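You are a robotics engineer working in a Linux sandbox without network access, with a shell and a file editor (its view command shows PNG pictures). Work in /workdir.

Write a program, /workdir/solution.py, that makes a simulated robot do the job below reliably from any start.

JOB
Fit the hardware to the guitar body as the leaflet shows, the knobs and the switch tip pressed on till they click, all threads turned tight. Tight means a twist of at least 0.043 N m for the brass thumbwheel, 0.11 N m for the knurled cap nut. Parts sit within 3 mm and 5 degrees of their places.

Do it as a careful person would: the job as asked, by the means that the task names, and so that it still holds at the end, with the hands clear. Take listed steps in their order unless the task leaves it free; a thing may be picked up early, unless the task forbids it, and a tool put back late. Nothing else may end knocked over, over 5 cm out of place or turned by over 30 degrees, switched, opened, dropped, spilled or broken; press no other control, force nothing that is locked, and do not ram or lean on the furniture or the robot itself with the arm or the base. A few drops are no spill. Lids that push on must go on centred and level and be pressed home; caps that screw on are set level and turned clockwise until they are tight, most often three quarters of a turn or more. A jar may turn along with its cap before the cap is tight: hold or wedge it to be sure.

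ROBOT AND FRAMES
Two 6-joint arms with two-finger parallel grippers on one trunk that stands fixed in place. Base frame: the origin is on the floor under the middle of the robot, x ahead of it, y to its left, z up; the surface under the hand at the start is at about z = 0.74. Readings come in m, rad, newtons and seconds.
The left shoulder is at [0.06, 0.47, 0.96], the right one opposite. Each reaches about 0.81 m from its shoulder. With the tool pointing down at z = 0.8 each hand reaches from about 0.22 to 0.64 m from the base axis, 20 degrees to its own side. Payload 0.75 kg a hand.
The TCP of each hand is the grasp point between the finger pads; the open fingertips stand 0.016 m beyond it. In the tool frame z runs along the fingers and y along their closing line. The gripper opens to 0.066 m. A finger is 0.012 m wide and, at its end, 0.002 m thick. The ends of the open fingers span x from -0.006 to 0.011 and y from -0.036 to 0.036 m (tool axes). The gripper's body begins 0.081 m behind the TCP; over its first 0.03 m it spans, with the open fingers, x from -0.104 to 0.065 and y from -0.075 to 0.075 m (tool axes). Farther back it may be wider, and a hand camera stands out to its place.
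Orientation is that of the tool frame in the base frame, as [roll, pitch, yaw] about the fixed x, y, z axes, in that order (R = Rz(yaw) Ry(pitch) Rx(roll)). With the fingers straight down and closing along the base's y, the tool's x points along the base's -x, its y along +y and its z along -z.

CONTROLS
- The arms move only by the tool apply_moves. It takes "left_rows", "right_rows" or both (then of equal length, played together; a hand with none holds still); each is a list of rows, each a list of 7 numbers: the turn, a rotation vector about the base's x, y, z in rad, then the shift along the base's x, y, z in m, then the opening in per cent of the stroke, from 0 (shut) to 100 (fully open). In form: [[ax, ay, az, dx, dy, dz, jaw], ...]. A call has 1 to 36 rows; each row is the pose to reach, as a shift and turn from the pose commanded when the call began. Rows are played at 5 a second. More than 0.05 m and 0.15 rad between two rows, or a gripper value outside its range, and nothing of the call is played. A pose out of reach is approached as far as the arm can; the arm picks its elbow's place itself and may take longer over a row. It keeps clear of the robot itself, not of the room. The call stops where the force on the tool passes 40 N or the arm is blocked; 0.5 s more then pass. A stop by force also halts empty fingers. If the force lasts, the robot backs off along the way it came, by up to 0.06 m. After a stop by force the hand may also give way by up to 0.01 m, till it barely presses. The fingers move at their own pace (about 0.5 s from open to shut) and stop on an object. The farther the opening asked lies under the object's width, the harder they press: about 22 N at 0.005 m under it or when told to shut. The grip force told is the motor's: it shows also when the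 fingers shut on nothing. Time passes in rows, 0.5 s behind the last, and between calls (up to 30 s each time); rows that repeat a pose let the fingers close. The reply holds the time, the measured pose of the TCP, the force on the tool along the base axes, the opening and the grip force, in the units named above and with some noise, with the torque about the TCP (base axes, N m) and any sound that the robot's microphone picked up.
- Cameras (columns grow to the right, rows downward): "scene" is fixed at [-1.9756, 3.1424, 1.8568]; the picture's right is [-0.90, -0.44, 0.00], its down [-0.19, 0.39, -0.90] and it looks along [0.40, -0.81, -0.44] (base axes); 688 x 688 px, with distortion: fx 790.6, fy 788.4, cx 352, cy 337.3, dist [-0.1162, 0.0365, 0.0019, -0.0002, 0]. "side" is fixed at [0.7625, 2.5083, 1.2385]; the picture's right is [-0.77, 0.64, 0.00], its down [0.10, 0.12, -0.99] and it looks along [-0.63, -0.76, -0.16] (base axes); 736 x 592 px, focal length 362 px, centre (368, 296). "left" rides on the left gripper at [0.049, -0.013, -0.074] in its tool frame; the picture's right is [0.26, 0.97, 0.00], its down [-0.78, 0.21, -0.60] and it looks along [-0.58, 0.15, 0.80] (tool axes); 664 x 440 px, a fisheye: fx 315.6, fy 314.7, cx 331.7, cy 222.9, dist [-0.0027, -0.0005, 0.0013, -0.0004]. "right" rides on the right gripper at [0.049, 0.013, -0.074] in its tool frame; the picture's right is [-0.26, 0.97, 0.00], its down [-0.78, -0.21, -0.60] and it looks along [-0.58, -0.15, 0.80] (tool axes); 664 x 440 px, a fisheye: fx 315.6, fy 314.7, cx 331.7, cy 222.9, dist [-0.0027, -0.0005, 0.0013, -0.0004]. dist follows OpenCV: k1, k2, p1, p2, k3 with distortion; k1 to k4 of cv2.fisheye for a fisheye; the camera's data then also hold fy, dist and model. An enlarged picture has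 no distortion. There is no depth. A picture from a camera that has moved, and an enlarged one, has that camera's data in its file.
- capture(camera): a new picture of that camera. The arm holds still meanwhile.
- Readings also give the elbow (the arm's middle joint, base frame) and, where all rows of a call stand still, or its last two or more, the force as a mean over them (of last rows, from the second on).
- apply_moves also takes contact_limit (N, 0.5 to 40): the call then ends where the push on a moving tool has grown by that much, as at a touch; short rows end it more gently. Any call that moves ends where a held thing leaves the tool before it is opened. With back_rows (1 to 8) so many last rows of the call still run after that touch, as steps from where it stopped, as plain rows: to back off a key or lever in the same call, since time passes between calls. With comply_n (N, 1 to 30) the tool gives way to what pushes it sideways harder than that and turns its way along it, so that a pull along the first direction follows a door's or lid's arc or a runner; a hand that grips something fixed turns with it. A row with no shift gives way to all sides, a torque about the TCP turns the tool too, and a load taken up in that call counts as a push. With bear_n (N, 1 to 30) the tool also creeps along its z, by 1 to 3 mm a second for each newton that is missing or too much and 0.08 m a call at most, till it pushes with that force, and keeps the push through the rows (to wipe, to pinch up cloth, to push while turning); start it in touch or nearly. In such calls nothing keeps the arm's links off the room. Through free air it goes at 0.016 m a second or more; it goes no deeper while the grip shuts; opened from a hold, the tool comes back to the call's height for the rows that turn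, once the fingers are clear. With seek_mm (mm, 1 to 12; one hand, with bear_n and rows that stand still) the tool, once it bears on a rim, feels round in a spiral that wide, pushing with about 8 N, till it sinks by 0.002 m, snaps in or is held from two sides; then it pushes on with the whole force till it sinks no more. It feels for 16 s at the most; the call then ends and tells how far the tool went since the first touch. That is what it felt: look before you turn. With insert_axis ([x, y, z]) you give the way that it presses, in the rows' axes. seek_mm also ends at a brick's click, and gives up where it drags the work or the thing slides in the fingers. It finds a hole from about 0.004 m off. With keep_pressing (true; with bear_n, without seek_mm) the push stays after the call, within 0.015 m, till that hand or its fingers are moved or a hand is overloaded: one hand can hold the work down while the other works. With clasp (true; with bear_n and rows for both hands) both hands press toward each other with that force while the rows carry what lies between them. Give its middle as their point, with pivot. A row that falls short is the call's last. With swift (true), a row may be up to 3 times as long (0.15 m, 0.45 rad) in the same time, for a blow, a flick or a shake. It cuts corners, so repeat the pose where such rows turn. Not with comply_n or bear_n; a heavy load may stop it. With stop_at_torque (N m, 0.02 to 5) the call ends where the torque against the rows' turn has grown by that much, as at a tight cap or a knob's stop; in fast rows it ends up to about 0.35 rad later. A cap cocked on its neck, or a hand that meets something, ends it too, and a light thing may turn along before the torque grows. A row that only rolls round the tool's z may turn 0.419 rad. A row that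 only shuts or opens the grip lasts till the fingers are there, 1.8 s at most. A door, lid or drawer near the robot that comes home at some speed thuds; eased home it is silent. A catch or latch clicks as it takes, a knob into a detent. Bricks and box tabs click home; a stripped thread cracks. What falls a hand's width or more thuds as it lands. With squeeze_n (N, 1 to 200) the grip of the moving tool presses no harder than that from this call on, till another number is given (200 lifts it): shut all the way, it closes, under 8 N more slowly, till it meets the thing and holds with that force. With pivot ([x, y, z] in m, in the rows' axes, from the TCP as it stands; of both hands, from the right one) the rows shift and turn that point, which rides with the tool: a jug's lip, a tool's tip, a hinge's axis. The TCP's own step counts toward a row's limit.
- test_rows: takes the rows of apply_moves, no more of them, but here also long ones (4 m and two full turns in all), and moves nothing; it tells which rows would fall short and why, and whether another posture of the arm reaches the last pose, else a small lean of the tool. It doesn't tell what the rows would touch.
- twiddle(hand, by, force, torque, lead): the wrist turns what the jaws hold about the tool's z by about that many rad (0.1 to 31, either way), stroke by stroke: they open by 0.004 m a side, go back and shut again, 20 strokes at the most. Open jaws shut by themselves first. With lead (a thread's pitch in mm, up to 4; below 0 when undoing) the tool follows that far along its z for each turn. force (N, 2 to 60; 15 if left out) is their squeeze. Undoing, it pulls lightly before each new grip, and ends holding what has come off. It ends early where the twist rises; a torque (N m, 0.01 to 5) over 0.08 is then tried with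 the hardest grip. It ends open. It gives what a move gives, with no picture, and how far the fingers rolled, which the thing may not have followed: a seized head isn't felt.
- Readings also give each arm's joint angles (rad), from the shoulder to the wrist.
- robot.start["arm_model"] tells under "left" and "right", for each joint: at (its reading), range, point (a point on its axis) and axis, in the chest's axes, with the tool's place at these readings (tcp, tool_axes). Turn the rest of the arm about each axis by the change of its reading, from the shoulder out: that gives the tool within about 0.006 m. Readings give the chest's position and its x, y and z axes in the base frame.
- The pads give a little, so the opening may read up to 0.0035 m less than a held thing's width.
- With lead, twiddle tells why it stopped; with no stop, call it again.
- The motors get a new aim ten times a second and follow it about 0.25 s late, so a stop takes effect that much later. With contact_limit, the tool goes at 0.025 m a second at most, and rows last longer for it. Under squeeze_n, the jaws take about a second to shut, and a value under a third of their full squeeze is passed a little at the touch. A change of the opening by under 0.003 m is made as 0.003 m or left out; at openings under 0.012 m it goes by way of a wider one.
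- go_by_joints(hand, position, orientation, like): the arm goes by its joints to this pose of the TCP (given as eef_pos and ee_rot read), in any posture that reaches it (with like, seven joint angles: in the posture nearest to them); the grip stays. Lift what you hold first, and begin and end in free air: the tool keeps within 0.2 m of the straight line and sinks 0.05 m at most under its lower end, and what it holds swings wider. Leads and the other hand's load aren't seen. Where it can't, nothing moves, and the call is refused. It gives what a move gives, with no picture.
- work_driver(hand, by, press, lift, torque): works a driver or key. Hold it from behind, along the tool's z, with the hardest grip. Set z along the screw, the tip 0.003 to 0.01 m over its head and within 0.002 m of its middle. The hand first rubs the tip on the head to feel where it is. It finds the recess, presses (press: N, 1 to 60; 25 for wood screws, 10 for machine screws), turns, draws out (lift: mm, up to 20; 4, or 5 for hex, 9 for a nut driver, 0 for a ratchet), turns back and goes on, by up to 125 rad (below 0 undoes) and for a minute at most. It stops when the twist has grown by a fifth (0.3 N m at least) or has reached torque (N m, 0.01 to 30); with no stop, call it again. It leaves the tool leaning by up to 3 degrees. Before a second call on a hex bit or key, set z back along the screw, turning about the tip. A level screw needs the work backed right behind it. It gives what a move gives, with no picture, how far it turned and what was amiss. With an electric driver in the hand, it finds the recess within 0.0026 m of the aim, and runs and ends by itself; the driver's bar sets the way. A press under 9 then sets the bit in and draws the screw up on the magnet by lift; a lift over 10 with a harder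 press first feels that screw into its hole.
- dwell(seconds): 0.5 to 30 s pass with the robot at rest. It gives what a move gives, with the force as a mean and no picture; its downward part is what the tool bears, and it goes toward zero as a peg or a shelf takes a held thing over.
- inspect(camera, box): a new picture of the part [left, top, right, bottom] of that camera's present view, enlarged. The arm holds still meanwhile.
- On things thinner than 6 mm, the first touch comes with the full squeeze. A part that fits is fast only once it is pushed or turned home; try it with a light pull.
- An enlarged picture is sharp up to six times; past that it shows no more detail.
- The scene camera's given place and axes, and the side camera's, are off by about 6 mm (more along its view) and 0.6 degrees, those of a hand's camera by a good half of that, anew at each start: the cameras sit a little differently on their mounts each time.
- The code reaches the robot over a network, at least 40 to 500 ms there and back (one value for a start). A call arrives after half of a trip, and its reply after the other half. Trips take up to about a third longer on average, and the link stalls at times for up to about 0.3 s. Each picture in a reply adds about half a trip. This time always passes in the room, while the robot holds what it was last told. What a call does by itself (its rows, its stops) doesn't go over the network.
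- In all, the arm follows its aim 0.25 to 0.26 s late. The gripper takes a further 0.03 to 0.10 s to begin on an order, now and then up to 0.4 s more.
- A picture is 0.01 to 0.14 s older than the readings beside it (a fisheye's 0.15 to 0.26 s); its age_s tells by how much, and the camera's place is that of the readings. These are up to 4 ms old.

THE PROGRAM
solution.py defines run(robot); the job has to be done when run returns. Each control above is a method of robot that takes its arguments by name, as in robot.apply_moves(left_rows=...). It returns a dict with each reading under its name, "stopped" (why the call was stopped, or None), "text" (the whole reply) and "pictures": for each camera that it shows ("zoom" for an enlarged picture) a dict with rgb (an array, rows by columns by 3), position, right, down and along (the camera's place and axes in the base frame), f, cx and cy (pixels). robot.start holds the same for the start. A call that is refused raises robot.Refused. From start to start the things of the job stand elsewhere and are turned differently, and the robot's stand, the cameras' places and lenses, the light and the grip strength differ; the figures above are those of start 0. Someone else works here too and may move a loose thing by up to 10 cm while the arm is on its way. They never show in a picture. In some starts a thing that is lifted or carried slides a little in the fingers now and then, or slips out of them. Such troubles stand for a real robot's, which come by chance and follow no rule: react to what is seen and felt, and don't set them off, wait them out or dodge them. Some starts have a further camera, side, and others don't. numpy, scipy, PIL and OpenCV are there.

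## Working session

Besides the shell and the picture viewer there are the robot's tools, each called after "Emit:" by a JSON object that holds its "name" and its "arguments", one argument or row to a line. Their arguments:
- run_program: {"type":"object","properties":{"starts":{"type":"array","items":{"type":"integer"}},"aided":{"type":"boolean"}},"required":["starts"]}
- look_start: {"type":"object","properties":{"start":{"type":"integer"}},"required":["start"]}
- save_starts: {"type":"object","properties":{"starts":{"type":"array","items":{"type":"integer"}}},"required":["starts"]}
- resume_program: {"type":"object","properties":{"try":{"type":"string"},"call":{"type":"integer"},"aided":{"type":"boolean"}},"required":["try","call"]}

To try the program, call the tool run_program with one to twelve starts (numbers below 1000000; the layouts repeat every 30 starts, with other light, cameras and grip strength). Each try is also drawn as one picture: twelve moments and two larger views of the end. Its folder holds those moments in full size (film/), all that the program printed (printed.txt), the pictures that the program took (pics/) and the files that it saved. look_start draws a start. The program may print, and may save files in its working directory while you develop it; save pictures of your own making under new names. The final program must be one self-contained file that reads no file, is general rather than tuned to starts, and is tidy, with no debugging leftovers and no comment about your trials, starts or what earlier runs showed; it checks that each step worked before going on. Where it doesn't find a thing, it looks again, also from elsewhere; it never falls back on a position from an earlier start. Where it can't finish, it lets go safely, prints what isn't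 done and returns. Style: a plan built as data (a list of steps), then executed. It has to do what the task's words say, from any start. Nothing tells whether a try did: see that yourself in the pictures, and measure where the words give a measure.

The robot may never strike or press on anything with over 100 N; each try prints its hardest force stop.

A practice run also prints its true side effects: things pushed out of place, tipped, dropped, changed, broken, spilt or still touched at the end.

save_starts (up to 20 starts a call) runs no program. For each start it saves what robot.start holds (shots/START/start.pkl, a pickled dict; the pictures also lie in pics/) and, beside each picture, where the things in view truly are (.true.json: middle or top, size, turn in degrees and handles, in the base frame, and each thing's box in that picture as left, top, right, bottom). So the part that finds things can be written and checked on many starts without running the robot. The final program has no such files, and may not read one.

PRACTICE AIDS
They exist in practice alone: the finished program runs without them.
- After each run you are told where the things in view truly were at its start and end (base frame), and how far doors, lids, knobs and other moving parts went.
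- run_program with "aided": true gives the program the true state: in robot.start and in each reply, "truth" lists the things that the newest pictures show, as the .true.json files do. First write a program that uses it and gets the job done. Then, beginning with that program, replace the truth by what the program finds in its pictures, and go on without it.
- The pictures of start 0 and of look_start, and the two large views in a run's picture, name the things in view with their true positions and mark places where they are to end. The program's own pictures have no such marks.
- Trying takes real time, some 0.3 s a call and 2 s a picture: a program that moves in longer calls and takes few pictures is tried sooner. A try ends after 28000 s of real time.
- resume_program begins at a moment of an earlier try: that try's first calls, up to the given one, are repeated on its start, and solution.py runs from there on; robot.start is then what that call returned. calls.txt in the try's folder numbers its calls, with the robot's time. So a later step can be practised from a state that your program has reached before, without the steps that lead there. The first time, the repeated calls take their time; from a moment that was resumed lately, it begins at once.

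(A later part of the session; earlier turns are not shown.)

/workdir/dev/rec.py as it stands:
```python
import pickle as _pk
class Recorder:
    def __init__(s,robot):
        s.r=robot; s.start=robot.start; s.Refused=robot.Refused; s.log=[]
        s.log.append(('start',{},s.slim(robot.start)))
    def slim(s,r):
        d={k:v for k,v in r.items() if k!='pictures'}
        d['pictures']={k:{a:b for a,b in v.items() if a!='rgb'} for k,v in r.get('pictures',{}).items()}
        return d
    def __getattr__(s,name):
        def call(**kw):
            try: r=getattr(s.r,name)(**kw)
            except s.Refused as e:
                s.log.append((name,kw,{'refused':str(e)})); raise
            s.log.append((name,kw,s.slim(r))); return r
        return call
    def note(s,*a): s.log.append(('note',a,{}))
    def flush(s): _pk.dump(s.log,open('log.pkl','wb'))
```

```bash
cd /workdir; ls; wc -l src/* dev/*.py; cat mk.sh; cat src/00_head.py src/10_picture.py
```

```text
__pycache__
ba0.pkl
ba0.py
ba1.pkl
ba1.py
dev
fing.pkl
fing.py
fing2.py
fing3.py
layouts.pkl
mk.sh
mont.py
outl.py
pics
pics1.pkl
pics2.pkl
runs
shots
solution.py
src
start0
summ.py
summ2.py
t1.pkl
t1.py
t10.py
t11.py
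t12.py
t13.py
t14.py
t15.py
t2.py
t3.py
t4.py
t5.py
t6.py
t7.py
t8.py
t9.py
top.npy
  103 src/00_head.py
  255 src/10_picture.py
   45 src/20_hand.py
  111 src/30_guitar.py
   46 src/40_kin.py
  167 src/50_arm.py
   62 src/60_world.py
   69 dev/base.py
   27 dev/e1.py
   51 dev/e2.py
   21 dev/e3.py
   23 dev/e4.py
   65 dev/e5.py
   92 dev/e6.py
   44 dev/e7.py
   19 dev/rec.py
   31 dev/replay.py
   45 dev/util.py
   89 dev/vis.py
   72 dev/x.py
 1437 total
#!/bin/sh
cd /workdir; cat src/*.py dev/rec.py dev/x.py dev/$1.py > solution.py; python3 -m py_compile solution.py
"""Fit the hardware to the guitar body, following the leaflet.

All lengths are in metres unless they are multiplied by MM; poses are 4 x 4 matrices.
"""
from dataclasses import dataclass, field

import cv2
import numpy as np
from scipy.ndimage import gaussian_filter1d
from scipy.spatial.transform import Rotation

MM = 0.001
DEG = np.pi / 180
X, Y, Z = np.eye(3)
DOWN = np.diag([-1.0, 1.0, -1.0])
TABLE_Z = 0.74


class Trouble(Exception):
    """A step did not work out."""


# ---------------------------------------------------------------- geometry

def unit(v):
    v = np.asarray(v, float)
    return v / np.maximum(np.linalg.norm(v, axis=-1, keepdims=True), 1e-12)


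def norm(v):
    return float(np.linalg.norm(v))


def turn(vector):
    """Rotation matrix of a rotation vector."""
    return cv2.Rodrigues(np.array(vector, float))[0]


def turn_vector(matrix):
    return Rotation.from_matrix(matrix[:3, :3]).as_rotvec()


def turn_onto(a, b):
    """The shortest rotation that takes the direction a to the direction b."""
    axis = np.cross(unit(a), unit(b))
    return turn(unit(axis) * np.arctan2(norm(axis), unit(a) @ unit(b)))


def angle_between(a, b):
    return float(np.arccos(np.clip(unit(a) @ unit(b), -1, 1)))


def wrap(angle):
    return (angle + np.pi) % (2 * np.pi) - np.pi


def pose(place=(0, 0, 0), rotation=None):
    out = np.eye(4)
    out[:3, 3] = place
    if rotation is not None:
        out[:3, :3] = rotation[:3, :3]
    return out


def flat_pose(x, y, z, yaw=0.0):
    return pose((x, y, z), turn(Z * yaw))


def yaw_of(frame):
    return float(np.arctan2(frame[1, 0], frame[0, 0]))


def inverse(frame):
    return pose(-frame[:3, :3].T @ frame[:3, 3], frame[:3, :3].T)


def carry(frame, points):
    return np.asarray(points, float) @ frame[:3, :3].T + frame[:3, 3]


def nudged(frame, step):
    """The frame shifted by step[:3] and turned about its own origin by step[3:], in outer axes."""
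    return pose(frame[:3, 3] + step[:3], turn(step[3:]) @ frame[:3, :3])


def difference(target, frame):
    """The step with which nudged() takes the frame to the target."""
    return np.r_[target[:3, 3] - frame[:3, 3], turn_vector(target[:3, :3] @ frame[:3, :3].T)]


def raised(frame, height):
    return pose(frame[:3, 3] + Z * height, frame)


def circle(centre, radius, angles):
    out = np.c_[np.cos(angles), np.sin(angles), np.zeros(len(angles))]
    return np.asarray(centre, float) + radius * out


def around(count):
    return np.arange(count) * 2 * np.pi / count


# ---------------------------------------------------------------- pictures and edge fitting

class Lens:
    """A pinhole or fisheye projection between camera coordinates and pixels."""

    def __init__(self, data):
        self.focal = np.array([data["f"], data.get("fy", data["f"])], float)
        self.centre = np.array([data["cx"], data["cy"]], float) - 0.5
        self.fisheye = np.array(data["dist"][:4]) if data.get("model") == "fisheye" else None
        self.size = np.array(data["rgb"].shape[1::-1])

    def bend(self, angle):
        return 1 + angle ** 2 * np.polyval(self.fisheye[::-1], angle ** 2)

    def pixels(self, points):
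        points = np.atleast_2d(points)
        if self.fisheye is None:
            scale = 1 / np.maximum(points[:, 2], 1e-4)
        else:
            radius = np.maximum(np.hypot(points[:, 0], points[:, 1]), 1e-9)
            angle = np.arctan2(radius, points[:, 2])
            scale = angle * self.bend(angle) / radius
        return points[:, :2] * scale[:, None] * self.focal + self.centre

    def rays(self, pixels):
        flat = (np.atleast_2d(pixels) - self.centre) / self.focal
        if self.fisheye is None:
            return unit(np.c_[flat, np.ones(len(flat))])
        radius = np.maximum(np.hypot(*flat.T), 1e-9)
        angle = radius / self.bend(radius / self.bend(radius))
        return np.c_[flat * (np.sin(angle) / radius)[:, None], np.cos(angle)]

    def shows(self, pixels, margin=4):
        return ((pixels > margin) & (pixels < self.size - 1 - margin)).all(1)


class Picture(Lens):
    """A picture with the place of its camera and the solids (camera frame) that block its view."""

    def __init__(self, data, camera=None, blockers=()):
        super().__init__(data)
        self.image = np.asarray(data["rgb"], np.float32)[..., :3]
        self.camera = camera
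        self.blockers = list(blockers)
        self.zoom = self.focal[0] / 315

    def colours(self, pixels, image=None):
        pixels = pixels.astype(np.float32)
        return cv2.remap(self.image if image is None else image, pixels[..., 0], pixels[..., 1],
                         cv2.INTER_LINEAR, borderMode=cv2.BORDER_REPLICATE)

    def blocked(self, points, margin=0.012):
        out = points[:, 2] < 0.01
        for solid in self.blockers:
            out |= behind(points, solid, margin)
        return out


def outline_of(points):
    """Indices, in order, of the camera-frame points that make the outline of their convex hull."""
    flat = points[:, :2] / np.maximum(points[:, 2:], 1e-3)
    return cv2.convexHull((flat * 1000).astype(np.float32), returnPoints=False).ravel()


def behind(points, solid, margin):
    """Which points appear inside a convex solid's outline, widened by an angle."""
    corners = solid[outline_of(solid)]
    walls = unit(np.cross(corners, np.roll(corners, -1, 0)))
    walls *= np.sign(walls @ corners.mean(0))[:, None]
    return (unit(points) @ walls.T).min(1) > -margin


@dataclass
class Edges:
    """Points on edges, with the direction of each edge, its outer side and the colour inside it.

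    A colour of zero stands for any contrast."""
    points: np.ndarray
    along: np.ndarray
    outward: np.ndarray
    colour: np.ndarray

    def __add__(self, other):
        return Edges(*(np.vstack(pair) for pair in zip(vars(self).values(), vars(other).values())))

    def only(self, keep):
        return Edges(*(column[keep] for column in vars(self).values()))

    def seen_from(self, frame):
        rotation = frame[:3, :3].T
        return Edges(carry(frame, self.points), self.along @ rotation, self.outward @ rotation,
                     self.colour)


ANY = (0, 0, 0)
BRIGHT = (0, 0.2, 0.8)
DARK = (-0.7, -0.3, 0)
GOLD = (0, 1, -0.6)
NO_EDGES = Edges(*np.zeros((4, 0, 3)))


def line_edges(start, end, outward, count, colour, spare=0.08):
    start, end = np.asarray(start, float), np.asarray(end, float)
    points = start + np.linspace(spare, 1 - spare, count)[:, None] * (end - start)
    return Edges(points, *(np.tile(np.asarray(v, float), (count, 1))
                           for v in (unit(end - start), outward, colour)))


def ring_edges(centre, radius, angles, colour):
    outward = circle((0, 0, 0), 1, angles)
    return Edges(circle(centre, radius, angles), np.cross(Z, outward), outward,
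                 np.tile(np.asarray(colour, float), (len(angles), 1)))


def silhouette_edges(solid, frame, count, colour):
    """The outline of a convex solid whose pose in the camera frame is given."""
    seen = carry(frame, solid)
    order = outline_of(seen)
    order = np.r_[order, order[0]]
    run = np.r_[0, np.cumsum(np.linalg.norm(np.diff(unit(seen[order]), axis=0), axis=1))]
    spots = (np.arange(count) + 0.5) / count * run[-1]
    side = np.searchsorted(run, spots) - 1
    share = (spots - run[side]) / (run[side + 1] - run[side])
    start, end = solid[order[side]], solid[order[side + 1]]
    points = start + share[:, None] * (end - start)
    outward = unit(np.cross(end - start, points - inverse(frame)[:3, 3]))
    outward *= np.sign(((points - solid.mean(0)) * outward).sum(1))[:, None]
    return Edges(points, unit(end - start), outward, np.tile(np.asarray(colour, float), (count, 1)))


def project_edges(picture, edges):
    """Of camera-frame edges: which are in view, their pixels and their outward picture normals."""
    pixels = picture.pixels(edges.points)
    along = unit(picture.pixels(edges.points + 1e-4 * edges.along) - pixels)
    normals = np.c_[along[:, 1], -along[:, 0]]
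    outward = picture.pixels(edges.points + 1e-4 * edges.outward) - pixels
    normals[(outward * normals).sum(1) < 0] *= -1
    keep = picture.shows(pixels) & ~picture.blocked(edges.points)
    return keep, pixels, normals


def edge_response(slopes, colour):
    """How strongly colour slopes (outward; edge, sample, channel) look like the wanted edges."""
    signed = -np.einsum("nsc,nc->ns", slopes, colour)
    free = ~colour.any(1)
    return np.where(free[:, None], np.linalg.norm(slopes, axis=2) / 1.7, signed)


def find_edges(picture, pixels, normals, colour, reach):
    """The offset along each normal of the best edge within reach, and its strength."""
    blur = max(1.0, picture.zoom / 4)
    half = int(np.ceil(reach + 3 * blur))
    steps = np.arange(-half, half + 1.0)
    sideways = np.c_[-normals[:, 1], normals[:, 0]]
    profile = sum(picture.colours((pixels + side * sideways)[:, None]
                                  + steps[:, None] * normals[:, None]) for side in (-1, 0, 1)) / 3
    response = edge_response(gaussian_filter1d(profile, blur, axis=1, order=1, mode="nearest"), colour)
    response *= blur
    middle = response[:, 1:-1]
    peak = (middle >= response[:, 2:]) & (middle > response[:, :-2]) & (abs(steps[1:-1]) <= reach)
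    merit = peak * np.sqrt(np.maximum(middle, 0)) * np.exp(-0.7 * (steps[1:-1] / reach) ** 2)
    best, row = merit.argmax(1) + 1, np.arange(len(pixels))
    before, top, after = (response[row, best + k] for k in (-1, 0, 1))
    fine = 0.5 * (before - after) / np.minimum(before - 2 * top + after, -1e-6)
    return steps[best] + np.clip(fine, -1, 1), np.where(merit.max(1) > 0, top, 0)


def best_shift(picture, edges, span, clip=10.0):
    """The turn of the view, within an angle, that best lays camera-frame edges on the picture."""
    keep, pixels, normals = project_edges(picture, edges)
    if keep.sum() < 6:
        return np.eye(3), -np.inf
    pixels, normals, colour = pixels[keep], normals[keep], edges.colour[keep]
    reach = span * picture.focal[0]
    blur = max(1.0, reach / 22)
    smooth = cv2.GaussianBlur(picture.image, (0, 0), blur)
    grid = np.linspace(-reach, reach, 2 * int(reach / blur) + 1)
    shifts = np.stack(np.meshgrid(grid, grid), -1).reshape(-1, 2)
    spots = pixels[:, None] + shifts
    slopes = (picture.colours(spots + blur * normals[:, None], smooth)
              - picture.colours(spots - blur * normals[:, None], smooth)) / 2
    merit = np.clip(edge_response(slopes, colour), -0.3 * clip, clip).mean(0)
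    middle = pixels.mean(0)
    return (turn_onto(picture.rays(middle)[0], picture.rays(middle + shifts[merit.argmax()])[0]),
            float(merit.max()))


@dataclass
class Fit:
    """A fitted pose (camera frame), the information that the picture gave on it, and its merit."""
    frame: np.ndarray
    information: np.ndarray
    matched: int
    share: float


def fit_edges(picture, edges_at, start, expected, spread, reaches, faint=4.0):
    """Fit a pose in the camera frame to the picture's edges.

    edges_at(frame) gives the thing's edges in its own frame; expected and spread are the mean and
    covariance (of a nudge) known beforehand; reaches are the search widths in unenlarged pixels."""
    prior = np.linalg.inv(spread)
    frame, information, close = start, np.zeros((6, 6)), np.zeros(0, bool)
    grain = 0.3 * max(1.0, picture.zoom / 2)
    for reach in reaches:
        edges = edges_at(frame)
        keep, pixels, normals = project_edges(picture, edges.seen_from(frame))
        if keep.sum() < 4:
            return Fit(frame, np.zeros((6, 6)), 0, 0.0)
        edges, pixels, normals = edges.only(keep), pixels[keep], normals[keep]
        reach = max(2.0, reach * picture.zoom)
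        offset, strength = find_edges(picture, pixels, normals, edges.colour, reach)
        found = pixels + offset[:, None] * normals
        trust = np.clip(strength / faint - 0.5, 0, 1)

        def misses(trial):
            return ((picture.pixels(carry(trial, edges.points)) - found) * normals).sum(1)

        for _ in range(3):
            miss = misses(frame)
            slope = np.stack([misses(nudged(frame, 1e-6 * e)) - miss for e in np.eye(6)], 1) / 1e-6
            weight = trust / (1 + (miss / max(1.3 * grain, 0.2 * reach)) ** 2) / (2 * grain) ** 2
            information = slope.T @ (slope * weight[:, None])
            pull = slope.T @ (weight * miss) + prior @ difference(frame, expected)
            frame = nudged(frame, -np.linalg.solve(information + prior, pull))
        close = (trust > 0.3) & (abs(misses(frame)) < 3.5 * grain)
    return Fit(frame, information, int(close.sum()), float(close.mean()))


def spread_of(shift, tilt, axes=None):
    """Covariance of a nudge from its standard deviations along and about the given axes."""
    spread = np.diag(np.r_[np.broadcast_to(shift, 3), np.broadcast_to(tilt, 3)] ** 2)
    both = np.kron(np.eye(2), np.eye(3) if axes is None else axes[:3, :3])
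    return both @ spread @ both.T


def lock_on(picture, edges_at, guess, span, spread, good=0.8):
    """Fit a pose that is only roughly known: turned by up to the span and somewhat off in distance."""
    middle = carry(guess, edges_at(guess).points.mean(0))
    trials = []
    for roll in np.arange(-1, 1.01, 2.5 * DEG / span)[::1] * span if span > 2.5 * DEG else [0.0]:
        for scale in (-0.3 * span, 0, 0.3 * span) if span > 2.5 * DEG else [0.0]:
            frame = pose(middle * scale, turn(unit(middle) * roll)) @ guess
            swing, merit = best_shift(picture, edges_at(frame).seen_from(frame), span)
            trials.append((merit, pose(rotation=swing) @ frame))
    best = None
    for _, frame in sorted(trials, key=lambda trial: -trial[0])[:4]:
        fit = fit_edges(picture, edges_at, frame, guess, spread, (5, 4, 3, 2, 1.5, 1, 0.7))
        if best is None or fit.matched > best.matched:
            best = fit
        if best.share > good:
            break
    return best
```

```bash
cd /workdir; cat src/20_hand.py src/30_guitar.py src/40_kin.py
```

```text
# ---------------------------------------------------------------- the hand and its camera

FINGER_TIP = 15 * MM
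FINGER_SOLIDS = [np.array(corners) * MM for corners in (
    [(-1, 0, 15), (9, 0, 15), (9, 2, 15), (-30, 8, -58), (-30, 16, -58), (16, 17, -22),
     (21, 4, -38), (21, 24, -42)],
    [(27, 5, -45), (27, 26, -45), (27, 5, -57), (27, 28, -59), (15, 5, -64), (15, 36, -64),
     (-30, 8, -66), (-30, 36, -66), (21, 4, -38), (21, 24, -40)])]


def finger_solids(width):
    """Convex pieces of both fingers in the tool frame."""
    return [(solid + Y * width / 2) * (1, side, 1) for side in (1, -1) for solid in FINGER_SOLIDS]


def finger_edges(camera_side, width):
    """The finger edges that stand out against the table in the hand's camera."""
    dim = (-0.3, -1, 0)
    out = NO_EDGES
    for side in (1, -1):
        def at(x, y, z):
            return x * MM, side * (y * MM + width / 2), z * MM
        out += line_edges(at(-0.99, 0, 14.49), at(-13.94, 3.64, -21), -X, 10, dim, 0.05)
        out += line_edges(at(-0.99, 0, 14.49), at(8.9, 0, 14.55), Z, 6, dim, 0.2)
        out += line_edges(at(8.9, 2.02, 14.55), at(14.5, 14.8, -13.9), (1, side, 0), 10, dim, 0.06)
    return out


def calibrate_mount(picture, mount, width):
    """The camera's true place on the hand, from where the fingers appear in its picture."""
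    edges = finger_edges(np.sign(mount[1, 3]), width)
    seen = edges.seen_from(inverse(mount))
    _, _, normals = project_edges(picture, seen)
    grid = np.arange(-10, 11) * MM
    shifts = np.stack(np.meshgrid(grid, grid, grid), -1).reshape(-1, 3)
    spots = picture.pixels((seen.points[:, None] + shifts).reshape(-1, 3)).reshape(len(normals), -1, 2)
    smooth = cv2.GaussianBlur(picture.image[..., 1], (0, 0), 2)
    slope = (picture.colours(spots + normals[:, None], smooth)
             - picture.colours(spots - normals[:, None], smooth)) / 2
    start = pose(shifts[np.minimum(abs(slope), 5).sum(0).argmax()]) @ inverse(mount)
    fit = fit_edges(picture, lambda frame: edges, start, inverse(mount),
                    spread_of(3 * MM, 0.35 * DEG), (4, 2, 2), faint=3.0)
    return inverse(fit.frame), fit


# ---------------------------------------------------------------- the guitar body
# Its frame lies on the top face in the middle of the bridge pickup's cavity, y toward the neck.

BODY_HEIGHT = 42 * MM
BODY_OUTLINE = np.array([
    (0, -190), (-40, -186), (-75, -176), (-105, -160), (-130, -134), (-144, -104), (-148, -75),
    (-145, -45), (-135, -15), (-120, 12), (-105, 40), (-100, 62), (-103, 85), (-111, 115),
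    (-118, 145), (-116, 168), (-105, 183), (-88, 188), (-75, 175), (-66, 161), (-48, 159),
    (-29, 173), (28, 176), (45, 170), (62, 178), (72, 203), (85, 218), (103, 217), (118, 203),
    (126, 170), (122, 135), (110, 105), (99, 65), (101, 35), (118, 3), (135, -27), (146, -55),
    (147, -80), (140, -115), (125, -142), (100, -163), (60, -181), (30, -188)]) * MM
CAVITY_HALF = np.array([43.45, 17.95]) * MM
CAVITY_DEPTH = 14 * MM
CAVITIES = {"bridge cavity": np.array([0, 0, 0]) * MM, "neck cavity": np.array([0, 84, 0]) * MM}
POCKET_HALF, POCKET_START = 28 * MM, 114 * MM


@dataclass
class Pin:
    """An upright pin on the body: a base (flange or nut) with a shaft that ends in a small flat."""
    place: np.ndarray
    base_radius: float
    base_height: float
    radius: float
    height: float
    flat: float
    kind: str


def _pin(x, y, kind, *sizes):
    return Pin(np.array([x, y, 0]) * MM, *(np.array(sizes) * MM), kind)


PINS = {
    "near post": _pin(-37, -48, "screw", 4.92, 1.24, 2.5, 19.05, 1.47),
    "far post": _pin(37, -48, "screw", 4.92, 1.24, 2.5, 19.05, 1.47),
    "near stud": _pin(-41, -94, "screw", 6.94, 4.73, 3.0, 24.05, 2.06),
    "far stud": _pin(41, -94, "screw", 6.94, 4.73, 3.0, 24.05, 2.06),
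    "first shaft": _pin(-108, -52, "pot", 6.42, 2.78, 3.0, 14.0, 2.2),
    "second shaft": _pin(-96, -116, "pot", 6.42, 2.78, 3.0, 14.0, 2.2),
    "lever": _pin(-88, 10, "switch", 10.87, 0.82, 2.0, 23.1, 1.16),
}


def pin_solids(pin):
    """Convex pieces of a pin that can hide what lies behind them."""
    pieces = [(pin.radius, pin.base_height, pin.height)]
    if pin.kind == "switch":
        pieces += [(7 * MM, pin.base_height, 6 * MM), (5 * MM, pin.base_height, 14 * MM)]
    return [np.vstack([circle(pin.place + Z * z, radius, around(12)) for z in (low, high)])
            for radius, low, high in pieces]


def pin_edges(pin, eye):
    """The edges of a pin's base, and those of its shaft, seen from a place."""
    base, top = pin.place + Z * pin.base_height, pin.place + Z * pin.height
    away = np.arctan2(*(pin.place - eye)[1::-1])
    if pin.kind == "pot":
        corners = circle(base, pin.base_radius, around(6))
        foot = sum((line_edges(a, b, unit((a + b) / 2 - base), 2, BRIGHT, 0.3)
                    for a, b in zip(corners, np.roll(corners, -1, 0))), NO_EDGES)
        return foot, ring_edges(top, pin.flat, around(12), GOLD)
    foot = ring_edges(base, pin.base_radius, around(20 if pin.kind == "switch" else 12), BRIGHT)
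    shaft = ring_edges(top, pin.flat, away + np.array([-0.5, 0, 0.5]), BRIGHT)
    if pin.kind == "screw":
        for side in circle((0, 0, 0), 1, away + np.array([-1, 1]) * np.pi / 2):
            rim = pin.place + pin.radius * side
            shaft += line_edges(rim + Z * pin.height * 0.55, rim + Z * pin.height * 0.85, side, 3,
                                BRIGHT, 0)
    return foot, shaft


def cavity_edges(place):
    out = NO_EDGES
    for axis, count in ((0, 8), (1, 12)):
        normal, along = np.eye(3)[axis], np.eye(3)[1 - axis] * CAVITY_HALF[1 - axis]
        for side in (1, -1):
            middle = place + side * normal * CAVITY_HALF[axis]
            out += line_edges(middle - along, middle + along, side * normal, count, DARK)
    return out


def guitar_edges(frame, covered=(), solids=()):
    """The body's visible edges at a pose in the camera frame.

    covered names the features that parts cover; solids (body frame) hide what is behind them."""
    eye = inverse(frame)[:3, 3]
    low, high, hiding = NO_EDGES, NO_EDGES, list(solids)
    for name, place in CAVITIES.items():
        if name not in covered:
            low += cavity_edges(place)
    for name, pin in PINS.items():
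        foot, shaft = pin_edges(pin, eye)
        low += foot
        if name not in covered:
            high += shaft
    pocket = np.array([POCKET_HALF, POCKET_START, 0])
    low += line_edges(pocket * (-1, 1, 1), pocket, -Y, 8, ANY)
    for side in (1, -1):
        low += line_edges(pocket * (side, 1, 1), pocket * (side, 1, 1) + Y * 40 * MM, X * side, 4, ANY)

    def clear(edges, pieces):
        seen = carry(frame, edges.points)
        hidden = np.zeros(len(seen), bool)
        for piece in pieces:
            hidden |= behind(seen, carry(frame, piece), 0.004)
        return edges.only(~hidden)

    return clear(low, hiding + [s for pin in PINS.values() for s in pin_solids(pin)]) + clear(high, hiding)


# ---------------------------------------------------------------- arm kinematics

MOVING_JOINTS = [0, 1, 3, 4, 5, 6]


class Chain:
    """The six joints of an arm, from the model that the robot gives at the start."""

    def __init__(self, model, chest):
        def column(name):
            return np.array(model[name], float)[MOVING_JOINTS]
        self.at, self.limits, self.axes = column("at"), column("range"), unit(column("axis"))
        self.points = carry(chest, column("point"))
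        self.axes = self.axes @ chest[:3, :3].T
        self.tool = chest @ pose(model["tcp"], Rotation.from_matrix(np.transpose(model["tool_axes"])).as_matrix())
        self.shoulder = self.points[1]

    def links(self, joints):
        """The tool's pose, and every joint's axis and a point on it."""
        frame, axes, points = np.eye(4), np.zeros((6, 3)), np.zeros((6, 3))
        for i in range(6):
            axes[i], points[i] = frame[:3, :3] @ self.axes[i], carry(frame, self.points[i])
            rotation = turn(self.axes[i] * (joints[i] - self.at[i]))
            frame = frame @ pose(self.points[i] - rotation @ self.points[i], rotation)
        return frame @ self.tool, axes, points

    def forward(self, joints):
        return self.links(joints)[0]

    def jacobian(self, joints):
        tool, axes, points = self.links(joints)
        return np.c_[np.cross(axes, tool[:3, 3] - points), axes].T

    def solve(self, target, joints):
        """The joint angles for a pose, nearest to the given ones, and how far they miss it."""
        joints = np.array(joints, float)
        for _ in range(50):
            miss = difference(target, self.forward(joints))
            if abs(miss).max() < 1e-6:
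                break
            slope = self.jacobian(joints)
            step = np.linalg.solve(slope.T @ slope + 1e-6 * np.eye(6), slope.T @ miss)
            joints = np.clip(joints + step * min(1, 0.3 / abs(step).max()), *self.limits.T)
        return joints, float(abs(miss).max())
```

```bash
cd /workdir; cat src/50_arm.py src/60_world.py dev/x.py dev/rec.py
```

```text
# ---------------------------------------------------------------- moving an arm

STROKE = 66 * MM
WRIST_LENGTH, WRIST_REACH = 0.2, 0.606
FRICTION_LAG = np.array([4.8, 12.8, 7.0, 2.2, 1.6, 5.2]) * 1e-3
READY_JOINTS = np.array([0.0, 0.3, 1.4, 0.0, 1.4, 0.0])


def rows_between(start, end):
    """Poses from one command to the next in steps that a row may take."""
    step = difference(end, start)
    only_rolls = norm(step[:3]) < 0.2 * MM and angle_between(start[:3, 2], end[:3, 2]) < 0.002
    count = int(max(norm(step[:3]) / 0.048, norm(step[3:]) / (0.41 if only_rolls else 0.145))) + 1
    return [nudged(start, step * (i + 1) / count) for i in range(count)]


class Arm:
    """One arm. Its poses are true ones, as far as the learnt joint errors tell them."""

    def __init__(self, robot, side):
        self.robot, self.side = robot, side
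        start = robot.start
        self.chain = Chain(start["arm_model"][side],
                           pose(start["chest position"], np.transpose(start["chest axes"])))
        self.errors = np.array([0, 5, -17, 0, 0, 0, 0, 0, 0]) * 1e-3
        self.bias = np.zeros(6)
        self.jaw = STROKE
        self.command = None
        self.note(start)
        data = start["pictures"][side]
        self.lens = Lens(data)
        axes = Rotation.from_matrix(np.transpose([data["right"], data["down"], data["along"]]))
        self.mount = inverse(self.reading) @ pose(data["position"], axes.as_matrix())
        self.load = []

    def note(self, reply):
        """Take in the readings of a reply."""
        def read(name):
            return np.array(reply[f"{self.side}_{name}"], float)
        self.reply = reply
        self.reading = pose(read("eef_pos"), Rotation.from_euler("xyz", read("ee_rot")).as_matrix())
        self.joints = self.chain.solve(self.reading, read("joint angles")[MOVING_JOINTS])[0]
        self.width, self.force = float(read("gripper_width")), read("ft_force")
        return reply

    def tool_with(self, errors):
        return pose(errors[6:]) @ self.chain.forward(self.joints + errors[:6])

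    @property
    def tool(self):
        return self.tool_with(self.errors)

    @property
    def camera(self):
        return self.tool @ self.mount

    def joints_for(self, target, near=None):
        """The joint readings at which the tool is at the target, or None if it is out of reach."""
        if norm(carry(target, -WRIST_LENGTH * Z) - self.chain.shoulder) > WRIST_REACH:
            return None
        near = self.seed(target) if near is None else near + self.errors[:6]
        joints, miss = self.chain.solve(pose(-self.errors[6:]) @ target, near)
        return joints - self.errors[:6] if miss < 1e-4 else None

    def seed(self, target):
        """Rough joint angles for a pose, with the elbow up and the wrist not flipped."""
        wrist = carry(target, -WRIST_LENGTH * Z) - self.chain.shoulder
        joints = READY_JOINTS.copy()
        joints[0] = np.arctan2(wrist[1], wrist[0])
        joints[5] = np.clip(wrap(joints[0] - np.arctan2(-target[0, 1], target[1, 1])), -3, 3)
        return joints

    def sag(self, joints):
        """How far gravity bends each joint away from its command."""
        tool, axes, points = self.chain.links(joints)
        elbow, wrist, hand = ((np.cross(place - points, -Z) * axes).sum(1)
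                              for place in (points[2], points[4], carry(tool, -0.09 * Z)))
        return np.array([0, 6 + 59 * elbow[1] - 33 * wrist[1] + 36 * hand[1],
                         43 * wrist[2] - 4 * hand[2] - 0.8, 95 * hand[3], 64 * hand[4], 0]) * 1e-3

    def aim(self, joints, direction):
        """The command that brings the joints to these readings when they come in a direction."""
        return self.chain.forward(joints - self.sag(joints) - self.bias + FRICTION_LAG * direction)

    def jump(self, target):
        """Go to a pose by the joints. This also makes the commanded pose known again."""
        joints = self.joints_for(target)
        if joints is None:
            raise Trouble(f"the {self.side} hand can't reach a pose")
        self.bias[:] = 0
        command = self.aim(joints, np.clip((joints - self.joints) / 0.004, -1, 1))
        self.note(self.robot.go_by_joints(
            hand=self.side, position=command[:3, 3].tolist(),
            orientation=Rotation.from_matrix(command[:3, :3]).as_euler("xyz").tolist(),
            like=np.insert(joints, 2, 0.0).tolist()))
        self.command = None if self.reply["stopped"] else command

    def play(self, commands, **options):
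        """Play commanded poses as rows, in as many calls as that takes."""
        if self.command is None:
            self.command = self.aim(self.joints, 0)
        commands = [row for pair in zip([self.command] + commands, commands) for row in rows_between(*pair)]
        for first in range(0, len(commands), 36):
            part = commands[first:first + 36]
            steps = [difference(command, self.command) for command in part]
            rows = [[*map(float, step[3:]), *map(float, step[:3]), 100 * self.jaw / STROKE]
                    for step in steps]
            self.note(self.robot.apply_moves(**{f"{self.side}_rows": rows}, **options))
            self.command = None if self.reply["stopped"] else part[-1]
            if self.reply["stopped"]:
                break
        return self.reply

    def path(self, target, step, start=None):
        """Joint readings along the straight way to a pose."""
        start = self.tool if start is None else start
        way = difference(target, start)
        count = int(max(norm(way[:3]) / step, norm(way[3:]) / (3.5 * step))) + 1
        joints = [self.joints]
        for i in range(count):
            joints.append(self.joints_for(nudged(start, way * (i + 1) / count), joints[-1]))
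            if joints[-1] is None:
                raise Trouble(f"the {self.side} hand can't follow a way")
        return np.array(joints)

    def move(self, target, step=20 * MM, hold=1, **options):
        """Go straight to a pose, making up for sag and friction. Returns what is still missing."""
        joints = self.path(target, step)
        directions = np.clip(np.diff(joints, axis=0) * (len(joints) - 1) / 0.002, -1, 1)
        commands = [self.aim(*pair) for pair in zip(joints[1:], directions)]
        self.play(commands + commands[-1:] * hold, **options)
        return difference(target, self.tool)

    def settle(self, target, sideways=1 * MM, height=1.5 * MM, step=12 * MM, tries=6):
        """Move to a pose in free air and repeat that until the readings agree with it."""
        for _ in range(tries):
            miss = self.move(target, step)
            self.bias += 0.3 * np.clip(self.joints - self.joints_for(target, self.joints), -0.01, 0.01)
            if norm(miss[:2]) < sideways and abs(miss[2]) < height:
                break
        return miss

    def grip(self, width, rows=4, **options):
        """Set the opening while the arm rests in the middle of its friction."""
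        self.jaw = width
        return self.play([self.aim(self.joints, 0)] * rows, **options)

    def rest(self, seconds=0.5):
        return self.note(self.robot.dwell(seconds=seconds))

    def look(self, points=None):
        """A picture from the hand's camera, enlarged to the given points if there are any."""
        if points is None:
            data = self.robot.capture(camera=self.side)["pictures"][self.side]
        else:
            pixels = self.lens.pixels(carry(inverse(self.camera), points))
            half = np.clip(np.ptp(pixels, axis=0).max() / 2 + 6, 50, 219)
            middle = np.clip((pixels.min(0) + pixels.max(0)) / 2, half, self.lens.size - half)
            box = [int(v) for v in np.r_[middle - half, middle + half]]
            data = self.robot.inspect(camera=self.side, box=box)["pictures"]["zoom"]
        return self.picture(data)

    def picture(self, data):
        solids = finger_solids(self.width) + self.load
        return Picture(data, self.camera, [carry(inverse(self.mount), solid) for solid in solids])


# ---------------------------------------------------------------- where the guitar and the hands are

JOINT_DOUBT = np.array([13, 5, 8, 40, 18, 45, 3, 3, 2]) * 1e-3
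TOOL_DOUBT = spread_of(0.8 * MM, 0.3 * DEG)


class Tracker:
    """A Kalman filter for the guitar's place and both arms' joint errors, fed by pictures."""

    def __init__(self, arms):
        self.arms = arms
        self.place = np.zeros(3)
        self.spread = np.diag(np.r_[np.ones(3), JOINT_DOUBT, JOINT_DOUBT] ** 2)
        self.covered, self.solids = set(), []

    @staticmethod
    def frame_at(place):
        return flat_pose(place[0], place[1], TABLE_Z + BODY_HEIGHT, place[2])

    @property
    def guitar(self):
        return self.frame_at(self.place)

    def loosen(self, shift, angle):
        """Allow for the guitar having moved by about this much."""
        self.spread[:3, :3] += np.diag([shift, shift, angle]) ** 2

    def forecast(self, arm):
        """The guitar's expected pose in an arm's camera, its slope in the state and its spread."""
        first = 3 + 9 * self.arms.index(arm)

        def seen(step):
            tool = nudged(arm.tool_with(arm.errors + step[3:12]), step[12:])
            return inverse(tool @ arm.mount) @ self.frame_at(self.place + step[:3])

        expected = seen(np.zeros(18))
        slopes = np.array([difference(seen(1e-5 * e), expected) for e in np.eye(18)]).T / 1e-5
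        slope = np.zeros((6, 21))
        slope[:, :3], slope[:, first:first + 9] = slopes[:, :3], slopes[:, 3:12]
        spread = slope @ self.spread @ slope.T + slopes[:, 12:] @ TOOL_DOUBT @ slopes[:, 12:].T
        return expected, slope, spread

    def edges(self, frame):
        return guitar_edges(frame, self.covered, self.solids)

    def observe(self, arm, picture):
        """Find the guitar in a picture. Returns its pose as this arm sees it now, or None."""
        expected, slope, spread = self.forecast(arm)
        span = 2.5 * np.sqrt(np.trace(spread[:2, :2]) / 2) / norm(expected[:3, 3])
        fit = lock_on(picture, self.edges, expected, np.clip(span, 1.5 * DEG, 7.5 * DEG), spread)
        if fit.share < 0.65 or fit.matched < 20:
            return None
        gain = self.spread @ slope.T @ np.linalg.inv(spread)
        step = gain @ difference(fit.frame, expected)
        left = np.linalg.inv(np.linalg.inv(spread) + fit.information)
        self.spread -= gain @ (spread - left) @ gain.T
        self.place += step[:3]
        for i, other in enumerate(self.arms):
            other.errors += step[3 + 9 * i:12 + 9 * i]
        return arm.camera @ fit.frame


np.set_printoptions(suppress=True,linewidth=170,precision=1)
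def lean(p,th,az): return pose(p,turn(Z*az)@turn(-Y*th)@DOWN)
def truth(robot,name,near=None):
    for _,_,r in robot.log[::-1]:
        T=[t for t in r.get('truth',[]) if t['name']==name]
        if T: return min(T,key=lambda t:norm(np.array(t['centre'])-near)) if near is not None else T[0]
def say(a,tag=''):
    txt=[l for l in a.reply['text'].split('\n') if not l.startswith(('left_','right_','chest','clock','right joints','left joints','left_','stopped in'))]
    print(tag,'t%.0f'%a.reply['clock'],'tool',a.tool[:3,3]*1000,np.degrees(turn_vector(a.tool[:3,:3]@DOWN.T)),'F',a.force,a.reply[a.side+'_torque'],'w %.1f'%(a.width*1000),a.reply[a.side+'_finger_force'],a.reply['stopped'] or '',' | '.join(txt))
FEAT=np.array([[-.12,-.12,0],[.05,-.11,.02],[.05,.11,0],[-.1,.03,0],[-.05,.11,0]])
def setup(robot,sides=('right',),gauge=True):
    arms=[Arm(robot,'left'),Arm(robot,'right')]; tr=Tracker(arms)
    for a,s in zip(arms,(1,-1)):
        a.jump(pose([.27,.38*s,.98],DOWN)); a.rest()
        a.mount,f=calibrate_mount(Picture(robot.capture(camera=a.side)['pictures'][a.side]),a.mount,.066)
    a=arms[1]; a.jump(pose([.36,-.08,.98],DOWN)); a.rest(); a.look()
    G=truth(robot,'guitar body'); tr.place[:]=G['centre'][0],G['centre'][1]-.018,np.radians(G['yaw']+90); tr.spread[:3,:3]=np.diag([.0005,.0005,.002])**2
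    if 'left' in sides: a.jump(pose([.27,-.38,.98],DOWN))
    for a,s in zip(arms,(1,-1)):
        if a.side not in sides: continue
        for p,th,az in(([.38,.05*s,.95],0,0),([.48,.17*s,.93],.2,-1.2*s),([.50,.07*s,.92],.6,-.3*s)):
            a.jump(lean(p,th,az)); a.rest(); g=tr.observe(a,a.look(carry(tr.guitar,FEAT)))
            print(a.side,g is not None and difference(g,tr.guitar)*1000,a.errors*1000)
        if a.side=='left': a.jump(pose([.27,.38*s,.98],DOWN))
    return arms[0],arms[1],tr
def keep(arms,tr,name='state.pkl'):
    _pk.dump(dict(arms=[{k:getattr(a,k) for k in('errors','bias','jaw','command','mount','load')} for a in arms],tr={k:getattr(tr,k) for k in('place','spread','covered','solids')}),open(name,'wb'))
def run(robot):
    old=Arm.picture
    def picture(a,data):
        robot.note('picture',dict(camera=a.camera,tool=a.tool,mount=a.mount,width=a.width,side=a.side,tag=TAG[0])); return old(a,data)
    Arm.picture=picture
    robot=Recorder(robot); import sys; sys.stdout=open("out.txt","w",buffering=1)
    try: main(robot)
    except Exception:
        import traceback; traceback.print_exc(file=sys.stdout)
    finally: robot.flush()
def restore(robot,run):
    s=_pk.load(open(f'/workdir/runs/{run}/state.pkl','rb'))
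    S=_pk.load(open(f'/workdir/runs/{s.get("root",run)}/log.pkl','rb'))[0][2]
    now=robot.start
    for p in S['pictures'].values(): p['rgb']=np.zeros((440,664,3))
    robot.start=S; arms=[Arm(robot,'left'),Arm(robot,'right')]; tr=Tracker(arms); robot.log[0]=('start',{},robot.slim(S))
    now=robot.dwell(seconds=.5)
    for a,d in zip(arms,s['arms']): a.__dict__.update(d); a.note(now)
    tr.__dict__.update(s['tr'])
    return arms[0],arms[1],tr
TAG=[None]
CUBE=np.r_[np.eye(3),-np.eye(3)]
def brief(t): return t and (t['centre'],t['yaw'],t['tilt'],t['foot_top_z'])

import os
def ticket(name):
    for i in range(99):
        try: os.mkdir(f'/tmp/ticket_{name}_{i}'); return i
        except FileExistsError: pass
def cyl(r,z0,z1): return np.vstack([circle(Z*z,r,around(12)) for z in(z0,z1)])
def xpick(robot,a,P,tipz,width,x=.002,sq=200,r=.02):
    """P: part frame at its foot; closing line along the part's y"""
    g=pose([P[0,3],P[1,3],tipz+FINGER_TIP],P[:3,:3]@DOWN)@pose([-x,0,0])
    a.load=[]; a.jump(raised(g,.07)); a.grip(min(width+.016,.066),2); a.settle(raised(g,.03),.002,.003); a.look(P[:3,3]+r*CUBE+Z*.007)
    a.settle(g,height=.8*MM); a.grip(0,5,squeeze_n=sq); say(a,'gripped'); held=inverse(a.tool)@P; held[1,3]=0
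    a.move(raised(a.tool,.08)); a.look(carry(a.tool@held,r*CUBE+Z*.007)); return held
def xover(robot,a,tr,held,place,h,az):
    def target(G,hh): return pose(carry(G,place+Z*(h+hh)),G[:3,:3]@turn(Z*az))@inverse(held)
    a.jump(target(tr.guitar,.04)); a.settle(target(tr.guitar,.025),.003,.003)
    G=tr.observe(a,a.look(carry(tr.guitar,FEAT))); print('seen',G is not None and difference(G,tr.guitar)*1000)
    if G is None: G=tr.guitar
    return lambda hh:target(G,hh)
def rolls(a,q,lo,hi,step,**kw):
    return a.play([a.aim(np.r_[q[:5],v],0) for v in np.linspace(lo,hi,int(abs(hi-lo)/step)+2)[1:]],**kw)
def at_joints(a,q): return pose(a.errors[6:])@a.chain.forward(q+a.errors[:6])
import pickle as _pk
class Recorder:
    def __init__(s,robot):
        s.r=robot; s.start=robot.start; s.Refused=robot.Refused; s.log=[]
        s.log.append(('start',{},s.slim(robot.start)))
    def slim(s,r):
        d={k:v for k,v in r.items() if k!='pictures'}
        d['pictures']={k:{a:b for a,b in v.items() if a!='rgb'} for k,v in r.get('pictures',{}).items()}
        return d
    def __getattr__(s,name):
        def call(**kw):
            try: r=getattr(s.r,name)(**kw)
            except s.Refused as e:
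                s.log.append((name,kw,{'refused':str(e)})); raise
            s.log.append((name,kw,s.slim(r))); return r
        return call
    def note(s,*a): s.log.append(('note',a,{}))
    def flush(s): _pk.dump(s.log,open('log.pkl','wb'))
```

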